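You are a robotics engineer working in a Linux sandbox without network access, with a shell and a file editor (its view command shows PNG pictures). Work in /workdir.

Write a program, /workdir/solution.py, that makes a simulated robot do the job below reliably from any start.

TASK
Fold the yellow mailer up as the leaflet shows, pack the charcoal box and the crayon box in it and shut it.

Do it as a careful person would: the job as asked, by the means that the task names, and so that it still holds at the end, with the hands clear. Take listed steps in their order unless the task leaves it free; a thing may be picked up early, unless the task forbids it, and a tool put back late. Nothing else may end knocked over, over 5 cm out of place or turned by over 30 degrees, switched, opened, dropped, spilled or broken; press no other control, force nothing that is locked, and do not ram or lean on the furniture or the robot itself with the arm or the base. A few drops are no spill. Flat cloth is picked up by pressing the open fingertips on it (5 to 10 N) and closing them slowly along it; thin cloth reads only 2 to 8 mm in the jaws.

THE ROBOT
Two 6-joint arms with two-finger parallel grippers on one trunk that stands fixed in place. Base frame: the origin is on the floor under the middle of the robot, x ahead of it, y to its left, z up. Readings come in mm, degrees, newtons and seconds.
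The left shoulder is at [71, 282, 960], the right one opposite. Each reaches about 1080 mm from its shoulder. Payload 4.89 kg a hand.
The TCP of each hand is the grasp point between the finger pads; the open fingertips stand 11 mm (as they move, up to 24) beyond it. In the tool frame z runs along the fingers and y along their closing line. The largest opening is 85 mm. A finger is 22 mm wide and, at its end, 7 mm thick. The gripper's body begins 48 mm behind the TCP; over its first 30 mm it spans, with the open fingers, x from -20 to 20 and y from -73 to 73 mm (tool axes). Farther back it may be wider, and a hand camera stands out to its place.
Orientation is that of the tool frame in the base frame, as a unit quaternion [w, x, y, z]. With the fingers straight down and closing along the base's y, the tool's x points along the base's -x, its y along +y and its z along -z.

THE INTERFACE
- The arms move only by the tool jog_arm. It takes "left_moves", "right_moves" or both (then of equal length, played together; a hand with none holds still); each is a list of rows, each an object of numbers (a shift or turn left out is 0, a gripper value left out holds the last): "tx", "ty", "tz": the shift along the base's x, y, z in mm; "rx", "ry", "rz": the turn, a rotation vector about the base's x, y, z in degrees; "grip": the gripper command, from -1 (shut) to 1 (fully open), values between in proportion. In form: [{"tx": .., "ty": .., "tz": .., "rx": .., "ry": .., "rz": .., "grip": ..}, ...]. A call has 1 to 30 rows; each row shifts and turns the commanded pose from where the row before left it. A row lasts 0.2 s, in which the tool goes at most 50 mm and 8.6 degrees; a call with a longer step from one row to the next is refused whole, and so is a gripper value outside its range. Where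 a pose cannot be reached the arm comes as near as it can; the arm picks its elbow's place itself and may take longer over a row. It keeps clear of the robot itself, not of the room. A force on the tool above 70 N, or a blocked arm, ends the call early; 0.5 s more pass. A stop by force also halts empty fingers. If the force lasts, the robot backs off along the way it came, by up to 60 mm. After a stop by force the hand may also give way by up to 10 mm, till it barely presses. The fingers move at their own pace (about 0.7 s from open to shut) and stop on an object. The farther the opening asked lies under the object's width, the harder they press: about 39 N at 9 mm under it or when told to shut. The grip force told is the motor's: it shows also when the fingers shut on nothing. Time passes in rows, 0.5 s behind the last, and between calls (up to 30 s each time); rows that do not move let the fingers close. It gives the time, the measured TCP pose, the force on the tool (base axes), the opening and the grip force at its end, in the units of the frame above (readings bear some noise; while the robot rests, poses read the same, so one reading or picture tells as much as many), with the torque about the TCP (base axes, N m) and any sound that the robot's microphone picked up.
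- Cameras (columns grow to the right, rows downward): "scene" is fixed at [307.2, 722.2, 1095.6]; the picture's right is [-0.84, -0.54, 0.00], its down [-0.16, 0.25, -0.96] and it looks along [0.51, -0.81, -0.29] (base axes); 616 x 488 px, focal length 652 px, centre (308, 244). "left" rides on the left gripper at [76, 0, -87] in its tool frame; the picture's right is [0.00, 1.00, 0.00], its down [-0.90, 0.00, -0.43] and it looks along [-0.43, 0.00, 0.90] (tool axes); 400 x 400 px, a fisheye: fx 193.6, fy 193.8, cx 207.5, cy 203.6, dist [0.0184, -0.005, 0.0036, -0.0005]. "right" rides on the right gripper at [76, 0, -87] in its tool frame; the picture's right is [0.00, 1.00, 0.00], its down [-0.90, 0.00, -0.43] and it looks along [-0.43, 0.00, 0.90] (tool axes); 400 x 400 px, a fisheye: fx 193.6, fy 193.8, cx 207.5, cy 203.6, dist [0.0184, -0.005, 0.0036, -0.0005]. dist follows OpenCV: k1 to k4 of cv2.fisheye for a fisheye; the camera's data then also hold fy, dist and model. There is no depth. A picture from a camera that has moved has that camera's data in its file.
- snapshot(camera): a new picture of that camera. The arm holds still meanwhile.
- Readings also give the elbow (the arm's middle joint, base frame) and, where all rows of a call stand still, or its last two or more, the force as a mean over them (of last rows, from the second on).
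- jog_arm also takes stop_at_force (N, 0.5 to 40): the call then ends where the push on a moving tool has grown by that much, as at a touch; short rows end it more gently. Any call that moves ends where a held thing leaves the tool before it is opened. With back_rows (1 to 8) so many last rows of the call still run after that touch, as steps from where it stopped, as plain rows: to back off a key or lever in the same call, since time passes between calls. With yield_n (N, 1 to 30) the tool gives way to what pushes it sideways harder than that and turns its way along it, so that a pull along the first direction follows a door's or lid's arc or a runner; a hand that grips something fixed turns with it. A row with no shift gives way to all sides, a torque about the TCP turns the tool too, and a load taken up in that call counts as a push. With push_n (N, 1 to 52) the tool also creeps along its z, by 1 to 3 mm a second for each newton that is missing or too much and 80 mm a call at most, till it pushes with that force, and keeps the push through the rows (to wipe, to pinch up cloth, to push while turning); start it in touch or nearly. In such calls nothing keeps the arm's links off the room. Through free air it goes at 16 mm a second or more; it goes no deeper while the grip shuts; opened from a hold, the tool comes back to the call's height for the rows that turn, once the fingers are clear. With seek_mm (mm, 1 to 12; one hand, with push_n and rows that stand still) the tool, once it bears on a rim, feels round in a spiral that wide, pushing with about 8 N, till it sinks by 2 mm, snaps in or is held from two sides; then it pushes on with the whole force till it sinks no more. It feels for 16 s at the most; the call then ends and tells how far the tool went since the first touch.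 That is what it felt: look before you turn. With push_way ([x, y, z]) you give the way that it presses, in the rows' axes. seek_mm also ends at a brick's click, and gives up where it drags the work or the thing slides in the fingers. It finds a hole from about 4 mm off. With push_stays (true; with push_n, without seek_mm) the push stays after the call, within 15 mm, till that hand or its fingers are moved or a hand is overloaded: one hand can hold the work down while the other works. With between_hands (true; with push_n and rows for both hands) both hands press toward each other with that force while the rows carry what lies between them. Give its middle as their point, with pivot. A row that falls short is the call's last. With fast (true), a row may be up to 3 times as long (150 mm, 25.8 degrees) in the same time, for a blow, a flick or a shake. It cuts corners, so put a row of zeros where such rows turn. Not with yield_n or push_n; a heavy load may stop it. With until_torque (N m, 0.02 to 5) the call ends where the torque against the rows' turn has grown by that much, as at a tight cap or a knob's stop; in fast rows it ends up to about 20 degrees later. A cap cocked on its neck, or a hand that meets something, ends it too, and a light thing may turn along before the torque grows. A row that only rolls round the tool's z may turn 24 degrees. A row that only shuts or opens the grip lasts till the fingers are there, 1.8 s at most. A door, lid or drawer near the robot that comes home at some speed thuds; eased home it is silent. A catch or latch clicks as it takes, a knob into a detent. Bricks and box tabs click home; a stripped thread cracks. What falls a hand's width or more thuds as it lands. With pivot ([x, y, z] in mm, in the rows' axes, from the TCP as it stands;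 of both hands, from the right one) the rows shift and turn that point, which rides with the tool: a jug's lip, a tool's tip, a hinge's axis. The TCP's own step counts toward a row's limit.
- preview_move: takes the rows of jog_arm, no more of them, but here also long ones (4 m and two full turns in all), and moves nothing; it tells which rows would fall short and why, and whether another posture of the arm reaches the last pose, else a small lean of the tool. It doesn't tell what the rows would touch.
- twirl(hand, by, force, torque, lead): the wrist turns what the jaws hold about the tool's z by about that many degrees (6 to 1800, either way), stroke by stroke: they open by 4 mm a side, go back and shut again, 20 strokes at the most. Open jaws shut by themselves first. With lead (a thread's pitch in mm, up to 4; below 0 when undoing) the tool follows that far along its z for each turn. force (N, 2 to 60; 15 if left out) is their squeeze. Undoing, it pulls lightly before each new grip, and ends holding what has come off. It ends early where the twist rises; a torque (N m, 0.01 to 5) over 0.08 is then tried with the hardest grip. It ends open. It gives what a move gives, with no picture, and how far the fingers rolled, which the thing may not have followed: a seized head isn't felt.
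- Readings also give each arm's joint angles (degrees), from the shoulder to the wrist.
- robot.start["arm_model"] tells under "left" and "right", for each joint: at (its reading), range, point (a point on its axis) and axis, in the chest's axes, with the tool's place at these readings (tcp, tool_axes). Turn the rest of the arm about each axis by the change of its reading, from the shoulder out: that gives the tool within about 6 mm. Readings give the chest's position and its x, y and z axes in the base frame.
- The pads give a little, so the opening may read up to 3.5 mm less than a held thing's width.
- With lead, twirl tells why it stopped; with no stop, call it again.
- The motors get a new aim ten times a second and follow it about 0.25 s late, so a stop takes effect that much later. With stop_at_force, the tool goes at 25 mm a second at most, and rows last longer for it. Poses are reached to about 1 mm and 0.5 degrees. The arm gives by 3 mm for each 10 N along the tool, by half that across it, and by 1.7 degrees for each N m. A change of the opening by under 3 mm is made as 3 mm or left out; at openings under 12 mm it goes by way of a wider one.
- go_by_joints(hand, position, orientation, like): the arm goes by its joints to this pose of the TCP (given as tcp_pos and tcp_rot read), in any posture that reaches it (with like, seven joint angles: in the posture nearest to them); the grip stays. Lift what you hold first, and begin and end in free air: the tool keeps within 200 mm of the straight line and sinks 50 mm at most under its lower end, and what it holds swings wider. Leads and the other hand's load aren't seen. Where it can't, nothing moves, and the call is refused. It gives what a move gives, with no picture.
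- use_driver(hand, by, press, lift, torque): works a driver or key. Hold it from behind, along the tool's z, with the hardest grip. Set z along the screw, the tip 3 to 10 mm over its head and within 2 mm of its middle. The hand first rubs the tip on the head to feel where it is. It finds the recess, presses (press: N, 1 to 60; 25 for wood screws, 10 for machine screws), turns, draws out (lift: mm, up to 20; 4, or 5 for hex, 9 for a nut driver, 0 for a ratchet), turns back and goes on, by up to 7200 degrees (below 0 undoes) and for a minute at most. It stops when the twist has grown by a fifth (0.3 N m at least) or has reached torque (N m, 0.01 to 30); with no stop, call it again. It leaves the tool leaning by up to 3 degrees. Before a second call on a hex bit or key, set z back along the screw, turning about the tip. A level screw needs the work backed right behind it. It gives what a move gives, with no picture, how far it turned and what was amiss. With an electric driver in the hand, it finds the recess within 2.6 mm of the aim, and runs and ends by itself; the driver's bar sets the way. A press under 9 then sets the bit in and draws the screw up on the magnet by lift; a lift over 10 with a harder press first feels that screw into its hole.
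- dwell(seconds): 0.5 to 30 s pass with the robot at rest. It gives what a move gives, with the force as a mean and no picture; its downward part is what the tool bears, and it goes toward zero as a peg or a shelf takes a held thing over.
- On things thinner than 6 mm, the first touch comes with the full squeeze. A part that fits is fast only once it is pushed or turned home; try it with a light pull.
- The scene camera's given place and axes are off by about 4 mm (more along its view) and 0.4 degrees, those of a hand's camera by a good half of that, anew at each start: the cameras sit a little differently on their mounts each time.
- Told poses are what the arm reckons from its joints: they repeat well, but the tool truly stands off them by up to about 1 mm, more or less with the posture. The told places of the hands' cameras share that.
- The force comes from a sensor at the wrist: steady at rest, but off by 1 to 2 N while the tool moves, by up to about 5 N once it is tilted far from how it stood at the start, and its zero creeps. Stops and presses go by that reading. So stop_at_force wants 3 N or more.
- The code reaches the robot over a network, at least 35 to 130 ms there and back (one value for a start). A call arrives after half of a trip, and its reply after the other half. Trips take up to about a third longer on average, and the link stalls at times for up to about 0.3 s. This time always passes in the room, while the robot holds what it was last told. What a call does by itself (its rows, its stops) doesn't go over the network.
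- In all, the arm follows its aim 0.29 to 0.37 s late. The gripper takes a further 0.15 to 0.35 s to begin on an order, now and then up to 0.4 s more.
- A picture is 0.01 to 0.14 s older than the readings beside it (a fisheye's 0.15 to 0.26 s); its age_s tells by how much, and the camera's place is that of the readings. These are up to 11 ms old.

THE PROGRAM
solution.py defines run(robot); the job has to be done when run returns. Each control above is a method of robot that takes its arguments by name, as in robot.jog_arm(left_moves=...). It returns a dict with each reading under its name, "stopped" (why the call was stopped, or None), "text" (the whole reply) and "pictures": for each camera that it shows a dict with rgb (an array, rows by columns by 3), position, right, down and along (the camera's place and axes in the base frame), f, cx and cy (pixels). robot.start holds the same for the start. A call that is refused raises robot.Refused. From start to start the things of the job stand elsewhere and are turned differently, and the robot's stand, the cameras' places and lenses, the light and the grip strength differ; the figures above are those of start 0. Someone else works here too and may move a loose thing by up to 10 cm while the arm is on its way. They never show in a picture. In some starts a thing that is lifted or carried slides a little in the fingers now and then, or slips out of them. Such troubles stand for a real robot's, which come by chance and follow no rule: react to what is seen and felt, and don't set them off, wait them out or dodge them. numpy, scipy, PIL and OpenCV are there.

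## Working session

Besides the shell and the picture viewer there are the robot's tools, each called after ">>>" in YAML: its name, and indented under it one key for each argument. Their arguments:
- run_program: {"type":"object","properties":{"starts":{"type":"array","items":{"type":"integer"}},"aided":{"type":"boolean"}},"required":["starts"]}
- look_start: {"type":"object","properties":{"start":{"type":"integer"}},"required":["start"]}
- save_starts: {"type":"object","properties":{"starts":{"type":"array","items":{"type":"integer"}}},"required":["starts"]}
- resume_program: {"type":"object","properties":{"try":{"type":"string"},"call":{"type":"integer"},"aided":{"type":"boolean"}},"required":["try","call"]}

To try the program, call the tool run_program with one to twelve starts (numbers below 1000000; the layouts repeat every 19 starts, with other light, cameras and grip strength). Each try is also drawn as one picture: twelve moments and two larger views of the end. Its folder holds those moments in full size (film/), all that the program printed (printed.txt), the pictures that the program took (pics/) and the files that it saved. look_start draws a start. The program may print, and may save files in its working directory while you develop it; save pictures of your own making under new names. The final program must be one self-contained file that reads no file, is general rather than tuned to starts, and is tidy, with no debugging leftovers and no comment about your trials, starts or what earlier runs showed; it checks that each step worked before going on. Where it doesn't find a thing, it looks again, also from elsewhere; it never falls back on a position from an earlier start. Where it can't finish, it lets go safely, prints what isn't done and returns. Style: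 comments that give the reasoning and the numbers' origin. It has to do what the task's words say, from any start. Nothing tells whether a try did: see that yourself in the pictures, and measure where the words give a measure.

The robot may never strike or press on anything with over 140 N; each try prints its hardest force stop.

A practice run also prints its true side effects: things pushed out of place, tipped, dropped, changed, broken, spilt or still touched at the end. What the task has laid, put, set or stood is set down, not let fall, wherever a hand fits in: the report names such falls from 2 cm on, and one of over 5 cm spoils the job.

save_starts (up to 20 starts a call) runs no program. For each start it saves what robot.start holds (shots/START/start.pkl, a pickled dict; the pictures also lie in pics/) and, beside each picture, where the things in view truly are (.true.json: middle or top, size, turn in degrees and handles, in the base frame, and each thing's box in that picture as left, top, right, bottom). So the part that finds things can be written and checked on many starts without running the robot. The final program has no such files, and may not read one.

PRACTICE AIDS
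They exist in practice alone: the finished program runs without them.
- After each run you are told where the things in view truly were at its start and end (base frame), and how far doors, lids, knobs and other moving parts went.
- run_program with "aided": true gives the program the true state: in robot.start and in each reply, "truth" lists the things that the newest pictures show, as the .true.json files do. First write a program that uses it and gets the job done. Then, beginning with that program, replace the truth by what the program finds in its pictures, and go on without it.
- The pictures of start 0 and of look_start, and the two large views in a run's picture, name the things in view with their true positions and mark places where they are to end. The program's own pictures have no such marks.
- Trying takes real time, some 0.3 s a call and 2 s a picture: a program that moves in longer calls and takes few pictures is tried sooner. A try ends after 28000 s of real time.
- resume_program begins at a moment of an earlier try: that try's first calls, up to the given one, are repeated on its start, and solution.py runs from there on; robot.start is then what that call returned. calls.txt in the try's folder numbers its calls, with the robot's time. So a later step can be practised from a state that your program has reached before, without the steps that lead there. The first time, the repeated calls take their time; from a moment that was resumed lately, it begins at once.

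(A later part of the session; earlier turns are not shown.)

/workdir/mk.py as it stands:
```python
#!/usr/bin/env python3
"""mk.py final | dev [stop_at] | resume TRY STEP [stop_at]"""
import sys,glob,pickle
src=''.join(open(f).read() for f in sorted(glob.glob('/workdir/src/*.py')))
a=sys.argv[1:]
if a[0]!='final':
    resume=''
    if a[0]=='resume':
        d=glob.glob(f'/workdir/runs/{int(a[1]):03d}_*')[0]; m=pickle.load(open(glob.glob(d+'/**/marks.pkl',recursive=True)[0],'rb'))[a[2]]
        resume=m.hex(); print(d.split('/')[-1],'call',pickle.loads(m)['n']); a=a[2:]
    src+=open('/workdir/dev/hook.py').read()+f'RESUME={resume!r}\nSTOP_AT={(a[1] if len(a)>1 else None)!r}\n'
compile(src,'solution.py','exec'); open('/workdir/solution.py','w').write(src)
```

>>> resume_program:
  try: "028_start1"
  call: 35
  aided: true

```text
start 1: the program ran to its end; ended at 810 s after 295 calls; force stops 0; side effects: kit box flap is still touched; picture: runs/029_start1/film.png
truly, at the start (base frame, mm): yellow mailer middle [630.0, 72.0, 741.0], turned -80.0 degrees; charcoal box middle [792.0, 329.0, 748.0], turned 64.0 degrees; yellow mailer inside top [634.0, 73.0, 743.0], turned -80.0 degrees; crayon box middle [685.0, -235.0, 748.0], turned 79.0 degrees; yellow mailer right inner wall middle [662.0, -114.0, 741.0], turned to 0.0 degrees (shut 90.0, open 0.0); yellow mailer right wall top middle [657.0, -81.0, 741.0], turned to 0.0 degrees (shut 90.0, open 0.0); yellow mailer right outer wall middle [651.0, -48.0, 741.0], turned to -0.0 degrees (shut 90.0, open 0.0); yellow mailer right front ear middle [567.0, -52.0, 741.0], turned to -0.0 degrees (shut 90.0, open 0.0); yellow mailer right back ear middle [731.0, -24.0, 741.0], turned to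 0.0 degrees (shut 90.0, open 0.0); yellow mailer left inner wall middle [599.0, 258.0, 741.0], turned to 0.0 degrees (shut 90.0, open 0.0); yellow mailer right lid wing middle [813.0, 0.0, 741.0], turned to 0.0 degrees (shut 90.0, open 0.0); yellow mailer left wall top middle [604.0, 225.0, 741.0], turned to 0.0 degrees (shut 90.0, open 0.0); yellow mailer front wall middle [548.0, 58.0, 741.0], turned to 0.0 degrees (shut 90.0, open 0.0); yellow mailer back wall middle [714.0, 86.0, 741.0], turned to -0.0 degrees (shut 90.0, open 0.0); yellow mailer left outer wall middle [610.0, 192.0, 741.0], turned to -0.0 degrees (shut 90.0, open 0.0); yellow mailer left front ear middle [530.0, 167.0, 741.0], turned to -0.0 degrees (shut 90.0, open 0.0)
truly, at the end (base frame, mm): yellow mailer middle [795.0, 35.0, 784.0], turned -89.0 degrees; charcoal box middle [642.0, -2.0, 748.0], turned -78.0 degrees; yellow mailer inside top [798.0, 35.0, 787.0], turned -89.0 degrees; crayon box middle [718.0, 12.0, 763.0], turned 5.0 degrees; yellow mailer tuck flap middle [709.0, 33.0, 905.0], turned to 19.8 degrees (shut 90.0, open 0.0); yellow mailer right front ear middle [720.0, -78.0, 752.0], turned to 0.7 degrees (shut 90.0, open 0.0); yellow mailer lid middle [785.0, 35.0, 885.0], turned to 58.4 degrees (shut 90.0, open 0.0); yellow mailer right inner wall middle [772.0, -78.0, 840.0], turned to 67.3 degrees (shut 90.0, open 0.0); yellow mailer right wall top middle [780.0, -103.0, 823.0], turned to 40.5 degrees (shut 90.0, open 0.0); yellow mailer right lid wing middle [787.0, -67.0, 886.0], turned to -3.5 degrees (shut 90.0, open 0.0); yellow mailer right outer wall middle [789.0, -79.0, 802.0], turned to 40.4 degrees (shut 90.0, open 0.0); yellow mailer front wall middle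 [717.0, 33.0, 752.0], turned to 4.2 degrees (shut 90.0, open 0.0); yellow mailer left lid wing middle [780.0, 135.0, 879.0], turned to 17.2 degrees (shut 90.0, open 0.0); yellow mailer right back ear middle [818.0, -53.0, 830.0], turned to 87.3 degrees (shut 90.0, open 0.0); yellow mailer left inner wall middle [768.0, 143.0, 840.0], turned to 74.5 degrees (shut 90.0, open 0.0); yellow mailer back wall middle [839.0, 36.0, 836.0], turned to 76.2 degrees (shut 90.0, open 0.0)
truly, parts that move: yellow mailer right inner wall turns from 90 (shut) to 0 (open) degrees: 0 at the start, 0 to 113 on the way, 67.3 at the end; yellow mailer right wall top turns from 90 (shut) to 0 (open) degrees: 0 at the start, -0.4 to 73.4 on the way, 40.5 at the end; yellow mailer right outer wall turns from 90 (shut) to 0 (open) degrees: -0 at the start, -0 to 90.1 on the way, 40.4 at the end; yellow mailer right front ear turns from 90 (shut) to 0 (open) degrees: -0 at the start, -0 to 3.8 on the way, 0.7 at the end; yellow mailer right back ear turns from 90 (shut) to 0 (open) degrees: 0 at the start, -10.5 to 151.4 on the way, 87.3 at the end; yellow mailer left inner wall turns from 90 (shut) to 0 (open) degrees: 0 at the start, 0 to 119.4 on the way, 74.5 at the end; yellow mailer right lid wing turns from 90 (shut) to 0 (open) degrees: 0 at the start, -21 to 50.6 on the way, -3.5 at the end; yellow mailer left wall top turns from 90 (shut) to 0 (open) degrees: 0 at the start, -0.3 to 67.7 on the way, 35.6 at the end
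elf.bend_flap()
    ~~~~~~~~~~~~~~^^
  File "solution.py", line 1040, in bend_flap
    arms.move(LEFT, *(on_flap(-a / 12, a) for a in range(5, 101, 5)), speed=10, turn=5, rest=4)
    ~~~~~~~~~^^^^^^^^^^^^^^^^^^^^^^^^^^^^^^^^^^^^^^^^^^^^^^^^^^^^^^^^^^^^^^^^^^^^^^^^^^^^^^^^^^
  File "solution.py", line 485, in move
    return self.go({s: path}, **how)
           ~~~~~~~^^^^^^^^^^^^^^^^^^
  File "solution.py", line 466, in go
    raise Blocked(stopped)
<run_path>.Blocked: stopped in row 22 (left hand): the arm was blocked (forearm on something outside); the commanded pose is now the measured one

calls 330 real 1239s close
```

```bash
cd /workdir && cat > dev/lg.sh <<'EOF'
#!/bin/sh
# lg.sh RUN FROM TO : the log between two steps, without the empty lines
d=$(ls -d /workdir/runs/$(printf %03d $1)_*)
sed -n "/===== $2/,/===== ${3:-zzz}/p" $d/log.txt | sed -E 's/ w0.0\/[0-9]+N//g' | cut -c1-200 | grep -v 'snap $' | grep -vE '^[0-9]+ [a-z_]+ [LR]+ $'
EOF
chmod +x dev/lg.sh; dev/lg.sh 29 back_wall second_side | grep -vE '^[0-9]+ [a-z_]+ [LR]+ [lr][-0-9,]+ $'
```

```text
===== back_wall 63
65 hold L l1,-8,32 @=646,5,-89
67 lift_edge R l1,-7,29 r1,-1,6 
68 lift_edge R l1,-7,30 r6,-2,3 
69 lift_edge R l1,-7,30 r10,-1,4 
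70 lift_edge R l1,-7,30 r6,-2,4 
71 lift_edge R l1,-7,30 r9,-2,3 
72 lift_edge R l1,-7,30 r7,-2,3 
73 lift_edge R l1,-7,29 r5,0,4 Rw=43
74 lift_edge R l1,-7,30 Rw=17
75 raise_lid R w3.3/4N l1,-7,30 r-1,1,3 Rw=48
76 raise_lid L r0,0,5 @=646,4,-89
78 hold L r1,0,5 @=647,4,-89
79 hold L l-4,0,31 r0,3,4 Rw=49
80 raise_lid R w3.3/4N l-4,0,31 r0,4,-2 B=86 F=1 Rw=51 lid=4
81 raise_lid R w3.3/5N l-4,0,31 r4,4,-2 Rw=-19
82 raise_lid R w3.3/4N l-4,0,31 r-1,5,1 Rw=0 lid=3
83 raise_lid R l-3,0,31 r0,4,2 B=80 Rw=4
84 raise_lid R l0,1,31 r0,3,1 B=41 Rw=3
86 back_wall R l-2,1,31 r2,3,2 lid=0
87 back_wall R l-3,-1,31 r0,15,9 @=646,4,-89 B=140 Rbe=-10 Rw=4 lid=-4
88 back_wall dwel l-3,-1,31 r1,14,9 B=141 lid=-5
89 back_wall R l-2,-1,31 @=646,3,-89 B=81 Lbe=-1 Rbe=-1 lid=0
90 back_wall R l-2,1,31 r2,3,0 
91 back_wall L r2,3,1 @=646,4,-89
   FIT mailer 0.93 647.0,3.1,270.4 err 1.0,-0.9,-0.6 B=79(-2) lid=2(+3) Rw=4(+0)
===== front_wall 97
99 hold L l0,-5,30 @=646,3,-89
100 lift_edge R l0,-4,30 @=647,3,-89
101 lift_edge R l0,-4,30 r0,-1,6 
102 lift_edge R l0,-4,29 r1,-6,3 
103 lift_edge R l0,-3,29 r0,-8,4 
104 lift_edge R l-1,-2,30 @=648,3,-89 F=0
105 lift_edge R l-1,-1,29 r-3,1,0 
106 front_wall R l-1,-1,30 r-3,0,0 
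107 front_wall dwel l-1,-1,30 r-3,0,0 
109 front_wall R l-1,-1,30 r-3,1,1 
   FIT mailer 0.97 648.7,3.5,270.9 err 0.7,0.5,-0.1 F=-3(-3) B=80(-1) lid=1(+1) Rw=4(-0)
===== first_ears 113
116 sweep dwel l0,-1,30 
119 sweep R l0,0,30 B=75 Rbe=151
120 sweep dwel l0,0,30 
121 sweep R l0,0,29 Rbe=88
   FIT mailer 0.95 648.7,3.6,270.8 err 0.7,0.6,-0.2 F=-2(-2) B=76(+1) lid=-2(-2) Rfe=-4(-4) Rbe=85(-3) Rw=2(-2)
   FIT mailer 0.97 648.3,2.7,271.1 err 0.3,-0.3,0.1 F=-1(-1) B=74(-0) lid=0(+1) Rfe=-2(-2) Rbe=85(-3) Rw=1(-2)
===== second_ears 132
136 sweep L l3,1,2 r2,-6,24 
137 sweep dwel l3,1,2 r1,-6,24 
140 sweep L r2,-6,24 Lbe=154
141 sweep dwel r2,-5,24 B=74 Lbe=153
142 sweep L l3,1,2 r1,-5,24 Lbe=88
   FIT mailer 0.98 648.5,2.8,271.1 err 0.5,-0.2,0.1 F=-1(-1) B=72(-1) lid=2(+2) Lfe=-0(-0) Lbe=71(-17) Rfe=-1(-1)
===== first_side 146
150 nudge L l4,3,3 r3,-4,23 
151 nudge L l4,3,3 r3,-4,23 B=89
152 nudge L l5,3,2 r3,-4,23 B=82
154 lift_edge L l-2,-1,9 r3,-4,25 
155 lift_edge L l-7,0,5 r3,-4,25 
156 lift_edge L l-10,1,3 r3,-5,26 
157 lift_edge L l-10,1,6 r3,-4,25 Li=26 Lt=14
158 lift_edge L r3,-5,26 Li=8 Lt=0
159 raise_side L r3,-4,26 Li=15 Lo=73 Lt=7
160 raise_side L r3,-5,26 Li=10 Lo=34 Lt=1
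   FIT mailer 0.63 649.8,2.7,271.4 err 1.8,-0.3,0.4 B=82(-0) lid=0(+1) Lfe=8(+8) Lo=32(-3) Lt=-0(-2) Li=16(+7)
166 roll_side L r2,-4,25 @=648,4,-89 Li=12 Lo=84 Lt=4
167 roll_side L w30.4/2N l-2,1,4 r3,-4,26 B=80 Lbe=95 Li=88 Lo=91 Lt=68
168 roll_side L w26.4/2N l-3,1,3 r2,-4,25 Lbe=94 Li=95 Lt=66
169 roll_side L w22.0/3N l-4,1,0 r3,-4,25 Lbe=92 Li=100 Lo=90
170 roll_side L w18.7/3N l-3,1,-2 r3,-4,25 @=649,4,-89 Lbe=91 Li=104 Lt=65
171 roll_side L w12.8/4N l-5,2,-2 r3,-4,25 @=649,3,-89 B=81 Lbe=90 Li=114 Lt=62
172 roll_side L w11.2/3N l-4,2,-3 r3,-4,26 Li=117 Lt=60
173 roll_side L w9.2/6N l-6,0,-3 r3,-4,26 Li=119
174 roll_side L w9.2/12N l-7,-2,2 r3,-3,25 
175 roll_side L w9.2/12N l-8,-4,9 r3,-3,25 
176 roll_side L w9.2/12N l-9,-5,15 r3,-2,25 Lt=61
177 roll_side L r3,-3,25 Lbe=89 Li=106 Lo=89 Lt=57
178 roll_side L r3,-3,25 Lbe=88 Li=71 Lo=51 Lt=36
179 seat L r3,-3,25 Li=81 Lo=43 Lt=40
180 seat L l1,-2,10 r2,-3,25 Lbe=90 Lo=44
181 seat L l1,-4,16 r3,-3,24 Lbe=91
182 seat L l2,-5,22 r2,-2,24 B=82 Lbe=94 Li=82 Lo=45
183 seat L l2,-5,26 r2,-2,24 Lbe=95 Lt=39
184 seat L l3,-6,33 r2,-2,24 B=83 Lbe=96 Li=83
185 seat L l3,-8,37 r2,-1,23 @=649,4,-89 B=84 Lbe=99 Lo=46
186 seat L l4,-8,43 r1,-2,25 Lbe=100 Li=85 Lt=37
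187 seat L r1,-3,24 B=82 Lbe=88 Li=73 Lo=45 Lt=36
188 roll_side L r1,-4,26 Li=71
   FIT mailer 0.42 652.3,3.6,270.9 err 3.3,-0.4,-0.1 F=89(+89) B=84(+2) lid=-1(-0) Lfe=12(+12) Lo=95(+51) Lt=114(+78) Li=143(+72)
193 leave R @=648,3,-89 B=81
   FIT mailer 0.59 649.0,3.8,271.0 err 1.0,0.8,0.0 F=90(+90) B=80(-1) lid=1(+1) Lo=96(+51) Lt=106(+71) Li=135(+64) Rfe=-3(-3) Rw=3(-1)
===== second_side 199
```

```bash
cd /workdir && for r in 016 017 019 020 021 023; do echo "== $r"; grep -E "^[0-9]+ (\([0-9]+, [0-9]|seen|open|\('seat)|click" runs/${r}_start0/printed.txt | cut -c1-130 | head -16; done; grep -E "seat" runs/024_start0/printed.txt | cut -c1-100
```

```text
== 016
146 (15, 25) [-2 -1 -2] Li=17 Lo=15 Lt=8
147 (30, 35) [-2 -1 -1] Lo=34
148 (45, 50) [-2  0 -1] Li=16 Lo=56
149 (55, 65) [-2 -1  0] Li=15 Lo=73 Lt=7
152 (30, 30) [-1  0 -1] Li=8 Lo=40 Lt=0
153 (50, 40) [-2  0 -1] Li=10 Lo=60 Lt=2
154 (70, 50) [-2 -1 -1] Li=11 Lo=82 Lt=4
155 (80, 60) [-2 -1  3] Lbe=92 Lfe=92 Li=21 Lo=91 Lt=12
157 (88, 75) [-2  1  2] F=81 Lbe=102 Lfe=110 Li=24 Lo=93 Lt=41
158 (90, 90) [-2  0  2] Lbe=101 Lfe=108 Lt=61
159 (90, 110) [-1 -1  4] Lfe=99 Li=36 Lo=92 Lt=70
161 (90, 130) [0 0 3] Lbe=98 Lfe=96 Li=64 Lo=91 Lt=65
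163 (90, 150) [-2  2  2] Lbe=91 Lfe=89 Li=89 Lo=89 Lt=60
164 (90, 165) [1 0 3] @643,-3,-87 B=78 Lbe=89 Li=108 Lt=53
167 open [ 1 -1  0] B=80 Lbe=89 Lfe=89 Li=112 Lt=52
== 017
153 (76, 60, 20, 19.4, 0.0) [-3 -1  0] @643,-2,-87 B=77 F=82 Lbe=92 Lfe=93 Li=18 Lo=91 Lt=10 Lw=0 Rbe=90 Rfe=92 Ro=0 lid=1
154 (80, 80, 51, 51.5, 1.2) [-1  1  2] F=81 Lbe=97 Lfe=101 Li=25 Lo=92 Lt=33
155 (84, 100, 51, 51.5, 0.2) [-3  0  2] Lbe=100 Lfe=104 Li=26 Lt=60
156 (86, 120, 45, 45.7, 0.3) [-1  1  3] B=78 Lfe=97 Li=43 Lo=91 Lt=69
157 (88, 135, 38, 38.5, 1.2) [0 1 2] Lbe=97 Lfe=94 Li=65 Lt=65
158 (88, 150, 29, 29.9, 0.9) [0 0 3] Lbe=92 Lfe=89 Li=85 Lo=90 Lt=62
159 (89, 160, 23, 24.1, 2.5) [-1  2  3] Lbe=90 Li=98 Lo=89 Lt=59
160 (89, 168, 18, 19.1, 4.7) [-1  1  5] Lbe=89 Li=107 Lt=57
161 (89, 174, 14, 16.6, 7.7) [ 0 -1  6] B=79 Lbe=90 Li=112 Lo=90
162 (8, 23, 10.4, 8.6) [ 0 -1  5] Lfe=90 Li=121
163 (8, 20, 9.7, 7.3) [-2 -2 10] B=80 Li=120 Lt=58
164 (8, 17, 9.4, 4.9) [-1  2  6] Lt=60
165 (4, 17, 9.4, 24.4) [-1  3  6] Li=119
166 (4, 14, 9.4, 24.3) [-4 -1 13]
167 open [1 0 0] B=81 Lbe=89 Lfe=89 Li=108 Lo=89 Lt=54
== 019
173 (76, 60, 20, 19.4, 0.0) [-3  0  0] @642,-2,-85 B=83 F=87 Lbe=90 Lfe=90 Li=18 Lo=90 Lw=0 Rbe=90 Rfe=92 Ro=0 Rw=28 lid=-1
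174 (80, 80, 51, 51.5, 1.0) [-1 -1  3] Li=25
175 (84, 100, 51, 51.1, 0.3) [-2  0  1] Li=24
176 (86, 120, 45, 45.7, 0.0) [-1  0  2] B=84
177 (88, 135, 38, 37.4, 0.5) [0 0 3] Li=39
178 (88, 150, 29, 29.9, 0.5) [1 0 2] Li=55
179 (89, 160, 23, 23.0, 1.1) [1 1 2] B=85 Lbe=89 Li=64
== 020
173 (76, 60, 20, 19.4, 0.0) [-2 -1  1] @642,-2,-85 B=83 F=87 Lbe=90 Lfe=90 Li=18 Lo=90 Lw=0 Rbe=90 Rfe=92 Ro=0 Rw=28 lid=-1
174 (80, 80, 51, 51.5, 0.9) [-1 -1  3] Li=25
175 (84, 100, 51, 51.1, 0.3) [-2  0  1] Li=24
176 (86, 120, 45, 45.7, 0.0) [-1  0  2] B=84
177 (88, 135, 38, 38.2, 0.5) [0 0 2] Li=39
178 (88, 150, 29, 29.9, 0.5) [1 1 2] Li=55
179 (89, 160, 23, 23.0, 1.3) [1 1 2] B=85 Lbe=89 Lfe=89 Li=64 Lo=89
181 seen [1 1 2] Lt=94
182 (19, 26, 20.9, 3.2) [0 0 2] Li=68
183 (16, 27, 20.2, 10.7) [ 4  2 -1] Li=72 Lt=91
184 (13, 28, 18.0, 14.0) [ 6  0 -2] Li=83 Lt=84
185 (10, 29, 13.3, 10.9) [4 1 0] Li=101 Lt=72
186 (7, 29, 9.7, 8.2) [ 0  1 -1] Lfe=90 Li=109 Lo=90 Lt=71
187 (7, 27, 9.7, 8.8) [-1  1  3]
188 (7, 25, 9.7, 8.1) [-1  0  8] Lt=72
189 (4, 23, 9.7, 18.0) [-1 -1 10] Li=103 Lt=77
== 021
189 (5, 23, 9.7, 14.5) [-1 -1 10] @642,-2,-85 B=85 F=87 Lbe=90 Lfe=90 Li=103 Lo=90 Lt=77 Lw=0 Rbe=90 Rfe=92 Ro=0 lid=-1
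190 (5, 20, 9.7, 15.2) [-2 -3 16] Li=102 Lt=78
191 (5, 17, 9.7, 15.1) [-2 -3 20] B=87 F=88 Li=100 Lt=80
    heard: click, click
202 (15, 25) [ 1  0 -1] @643,-2,-85 Ri=17 Ro=14 Rt=9
203 (30, 35) [ 1  0 -1] @643,-2,-85,t1 Ro=32
204 (45, 50) [1 0 0] @643,-2,-85 Ri=16 Ro=55 Rt=8
205 (55, 65) [ 5 -1  2] Ri=2 Ro=78 Rt=-3 Rw=49
209 (76, 60, 20, 20.9, 0.9) [ 6 -2  6] @644,-2,-85 Rbe=91 Ri=10 Ro=90 Rt=6 Rw=118
210 (80, 80, 51, 55.1, 2.5) [4 1 7] Lt=81 Ri=14 Rt=8 Rw=135
211 (84, 100, 51, 56.2, 4.5) [0 0 8] Rbe=90 Ri=25 Rt=23 Rw=160
212 (86, 120, 45, 50.4, 4.4) [ 4  0 10] Rbe=91 Ri=24 Rt=43 Rw=162
213 (88, 135, 38, 43.2, 6.0) [ 9 -3 12] Rbe=92 Ri=19 Rt=62 Rw=108
214 (88, 150, 29, 36.4, 4.9) [ 9  0 12] Ri=18 Rt=75 Rw=103
215 (89, 160, 23, 34.9, 18.0) [10  0 12] Ri=12 Rt=88 Rw=124
217 seen [10  0 12]
== 023
206 open [0 0 0] @644,-2,-85 B=88 F=88 Lfe=90 Li=99 Lo=90 Lt=80 Lw=0 Rbe=90 Rfe=92 Rw=-4 lid=1 tuck=0
227 (15, 25) [ 0  0 -1] Ri=17 Ro=16 Rt=8
228 (30, 35) [ 1  0 -2] Ri=16 Ro=34
229 (45, 50) [1 0 0] Ro=56
230 (55, 65) [ 1 -1  0] Ri=15 Ro=73 Rt=7
236 seen [ 3 -1  4] Ri=54 Ro=90 Rt=99
237 (25, 16, 26.3, 2.3) [ 3 -1  4] Rfe=90 Ri=61 Rt=98
238 (21, 17.5, 24.8, 11.4) [ 2 -1  0] Ri=65 Ro=89 Rt=96
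239 (17, 19, 20.5, 10.9) [ 1  1 -1] Rbe=89 Rfe=89 Ri=83 Rt=83
240 (13, 20.5, 16.6, 10.1) [ 2  1 -4] Ri=97 Rt=75
241 (10, 22, 11.5, 6.4) [ 3 -1 -5] Rbe=90 Rfe=90 Ri=107 Ro=90 Rt=70
242 (7, 23, 9.7, 9.9) [ 5 -1 -7] Ri=110
243 (4, 20, 9.4, 18.6) [ 5 -3  0]
244 (4, 17, 9.4, 18.2) [ 6 -5  6] Rt=71
245 (4, 14, 9.4, 18.6) [ 7 -7 15] Ri=109
246 (4, 11, 9.4, 18.2) [ 7 -7 17] Ri=108 Rt=72
252 ('seat', 64) [1 1 3] @645,-2,-85 B=89 F=89 Lfe=90 Li=99 Lo=90 Lt=80 Rbe=90 Rfe=90 Ri=99 Ro=90 Rt
254 seated lid=1
```

```bash
cd /workdir && ls && wc -l src/*.py dev/*.py mk.py
```

```text
dev
mk.py
mk.sh
pics
runs
shots
solution.py
src
start0
v
   94 src/a_base.py
  277 src/b_see.py
  144 src/c_arms.py
  597 src/d_job.py
   26 dev/cam.py
   16 dev/e1.py
   25 dev/e2.py
   16 dev/e3.py
   20 dev/e4.py
   12 dev/e5.py
   16 dev/e6.py
    8 dev/e7.py
    7 dev/e8.py
   29 dev/e9.py
  149 dev/fold.py
   90 dev/hook.py
  112 dev/lib.py
   38 dev/lid.py
    5 dev/m.py
   12 dev/mont.py
   22 dev/off.py
   45 dev/pack.py
   45 dev/setup.py
   12 mk.py
 1817 total
```

```bash
cd /workdir && cat src/a_base.py src/c_arms.py
```

```text
import cv2
import numpy as np
from scipy.spatial.transform import Rotation

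TABLE = 740.0                      # height of the table top in the base frame
X, Y, Z = np.eye(3)
LEFT, RIGHT = -1, 1                # a side of the mailer, and the hand that works on it
FRONT, BACK = -1, 1
HAND = {LEFT: 'left', RIGHT: 'right'}
END = {FRONT: 'front', BACK: 'back'}


class Failed(Exception):
    """A step did not work, and trying again did not help."""


# ---------------------------------------------------------------- geometry

def sin(degrees):
    return np.sin(np.radians(degrees))


def cos(degrees):
    return np.cos(np.radians(degrees))


def ray(degrees):
    return np.array([cos(degrees), sin(degrees)])


def wrap(degrees, period=360):
    return (degrees + period / 2) % period - period / 2


def unit(v):
    return np.asarray(v, float) / np.linalg.norm(v)


def rot(axis, degrees):
    x, y, z = unit(axis)
    k = np.array([[0, -z, y], [z, 0, -x], [-y, x, 0]])
    return np.eye(3) + sin(degrees) * k + (1 - cos(degrees)) * k @ k


def turn_of(R):
    """The rotation vector of R, in degrees."""
    return np.degrees(Rotation.from_matrix(R).as_rotvec())


def turned(vector):
    """The rotation matrix of a rotation vector in degrees."""
    return Rotation.from_rotvec(np.radians(vector)).as_matrix()


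class Frame:
    """Axes of a thing on the table. For the mailer: u along its length to the right,
    v from the front wall toward the lid, h up from the table; the origin under the base's middle."""

    def __init__(self, x, y, yaw):
        self.origin, self.yaw, self.R = np.array([x, y, TABLE]), yaw, rot(Z, yaw)
        self.U, self.V = self.R[:, 0], self.R[:, 1]

    def way(self, u, v, h):
        return self.R @ np.array([u, v, h], float)

    def at(self, u, v, h):
        return self.origin + self.way(u, v, h)

    def local(self, point):
        return (point - self.origin) @ self.R

    def tool(self, fingers, camera):
        """Tool axes with the fingers along one way and the camera toward another."""
        return tool_axes(self.way(*fingers), self.way(*camera))


def tool_axes(fingers, camera):
    z = unit(fingers)
    x = unit(camera - z * (camera @ z))
    return np.stack([x, np.cross(z, x), z], 1)


DOWN = tool_axes(-Z, -X)


def tip_reach(width):
    """How far the fingertips stand beyond the TCP: they swing on 57 mm links, 11 open, 24 shut."""
    return np.sqrt(57 ** 2 - (width / 2 - 5) ** 2) - 32.4


def place(point, R, width, spot=(0, 0, 0)):
    """The pose (TCP, axes, opening) that puts a spot of the hand on a point.
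    The spot is given in tool axes from the middle between the fingertips."""
    return point - R @ (np.array(spot, float) + [0, 0, tip_reach(width)]), R, width


# ---------------------------------------------------------------- moving

class Slipped(Failed):
    """What was carried has left the fingers."""


class Blocked(Failed):
    """A hand ran into something, or could not get where it was sent."""


def blend(a, b, f):
    return a[0] + (b[0] - a[0]) * f, turned(turn_of(b[1] @ a[1].T) * f) @ a[1], a[2] + (b[2] - a[2]) * f


def swing(a, b):
    """Poses from a to b that never roll the camera through the far side, where the last joint ends."""
    def lean_and_roll(R):
        axis = np.cross(-Z, R[:, 2])
        lean = axis / max(np.linalg.norm(axis), 1e-9) * np.degrees(np.arctan2(np.linalg.norm(axis), -R[2, 2]))
        return np.append(lean, turn_of(turned(-lean) @ R @ DOWN.T)[2])
    first, last = lean_and_roll(a[1]), lean_and_roll(b[1])
    poses = []
    for f in np.linspace(0, 1, int(np.linalg.norm(last - first) / 7.5) + 2)[1:]:
        k = first + (last - first) * f
        poses.append((a[0] + (b[0] - a[0]) * f, turned(k[:3]) @ rot(Z, k[3]) @ DOWN, a[2] + (b[2] - a[2]) * f))
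    return poses


class Arms:
    """Takes the hands through poses (TCP, tool axes, opening) and keeps track of what they were told."""

    STIFFNESS = 2.4                # N per mm that a hand is sent into something fixed

    def __init__(self, robot):
        self.robot, self.reading = robot, robot.start
        self.aim = {s: self.pose(s) for s in HAND}
        self.pressing = {}         # hand -> the force with which it holds the mailer down
        self.carrying = None       # the hand that has a box
        self.clicked = False

    def pose(self, s):
        r, hand = self.reading, HAND[s]
        R = Rotation.from_quat(np.roll(r[hand + '_tcp_rot'], -1)).as_matrix()
        return np.array(r[hand + '_tcp_pos'], float), R, min(85, r[hand + '_width'])

    def force(self, s):
        return np.array(self.reading[HAND[s] + '_ft_force'], float)

    def width(self, s):
        return self.reading[HAND[s] + '_width']

    def adopt(self, *hands):
        """Take the measured poses as the commanded ones."""
        for s in hands:
            self.aim[s] = (*self.pose(s)[:2], self.aim[s][2])

    def jog(self, steps, **options):
        """One call of jog_arm; each step holds a pose for every hand that moves. Tells why it stopped."""
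        rows = {HAND[s] + '_moves': [] for s in steps[0]}
        for step in steps:
            for s, (p, R, width) in step.items():
                change = np.round([*(p - self.aim[s][0]), *turn_of(R @ self.aim[s][1].T)], 4)
                row = dict(zip(('tx', 'ty', 'tz', 'rx', 'ry', 'rz'), map(float, change)))
                if abs(width - self.aim[s][2]) > 1e-6:
                    row['grip'] = float(np.clip(width / 42.5 - 1, -1, 1))
                rows[HAND[s] + '_moves'].append(row)
                self.aim[s] = p, R, width
        self.reading = self.robot.jog_arm(**rows, **options)
        self.clicked |= 'click' in str(self.reading.get('heard'))
        return self.reading['stopped']

    def go(self, paths, speed=40, turn=8, rest=0, touch=None):
        """Take each hand along its path (all of one length), at most speed mm and turn degrees a row,
        then stand still for rest rows. With touch (N), end at such a push and tell whether one came."""
        here, steps = {s: self.aim[s] for s in paths}, []
        for poses in zip(*paths.values()):
            there = dict(zip(paths, poses))
            rows = max(max(np.linalg.norm(there[s][0] - here[s][0]) / speed, abs(there[s][2] - here[s][2]) / 20,
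                           np.linalg.norm(turn_of(there[s][1] @ here[s][1].T)) / turn, 1) for s in paths)
            for f in np.linspace(0, 1, int(np.ceil(rows - 1e-6)) + 1)[1:]:
                steps.append({s: blend(here[s], there[s], f) for s in paths})
            here = there
        steps += [here] * rest
        while steps:
            part, steps = steps[:30], steps[30:]
            stopped = self.jog(part, **({'stop_at_force': touch} if touch else {}))
            if not stopped:
                continue
            self.adopt(*HAND)
            if 'left the tool' not in stopped:
                if touch:
                    return True
                raise Blocked(stopped)
            if self.carrying in paths:
                raise Slipped(stopped)
            # Card that slides between the pads also counts as a held thing leaving them. Go on from there.
            for s, force in self.pressing.items():
                if self.force(s)[2] < force / 2:
                    self.bear_down(s, force)
            done = np.argmin([sum(np.linalg.norm(step[s][0] - self.aim[s][0]) for s in paths) for step in part])
            left = part[done + 1:] + steps or [here]
            return self.go({s: [step[s] for step in left] for s in paths}, 48, 8.4, touch=touch)
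        for s in paths:
            short, load = np.linalg.norm(self.pose(s)[0] - here[s][0]), np.linalg.norm(self.force(s))
            if short > 2.5 + load / 2 and load < 5:
                self.adopt(s)
            if short > 30:
                raise Blocked(f'the {HAND[s]} hand fell {short:.0f} mm short')
        return False

    def move(self, s, *path, **how):
        return self.go({s: path}, **how)

    def travel(self, s, first, *path, **how):
        """Like move, where the first pose may be turned far from the present one."""
        return self.move(s, *swing(self.aim[s], first), *path, **how)

    def shift(self, s, by, **how):
        p, R, width = self.aim[s]
        return self.move(s, (p + by, R, width), **how)

    def grip(self, s, width, rest=3):
        self.move(s, (*self.aim[s][:2], width), rest=rest)

    def wait(self, seconds):
        self.reading = self.robot.dwell(seconds=seconds)

    def bear_down(self, s, force):
        """Press straight down from just above the work, and keep it up while the other hand works."""
        self.jog([{s: self.aim[s]}] * 10, push_n=force, push_way=[0, 0, -1], push_stays=True)
        self.adopt(s)
        self.pressing[s] = force

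    def let_up(self, s):
        """End a press. Its aim lies up to 15 mm under the hand."""
        self.pressing.pop(s, None)
        self.jog([{s: (self.aim[s][0] + Z * up, *self.aim[s][1:])} for up in (8, 16, 26, 26)])
        self.adopt(s)

    def view(self, s):
        shot = self.robot.snapshot(camera=HAND[s])['pictures'][HAND[s]]
        return View(shot, s, {hand: self.pose(hand) for hand in HAND})
```

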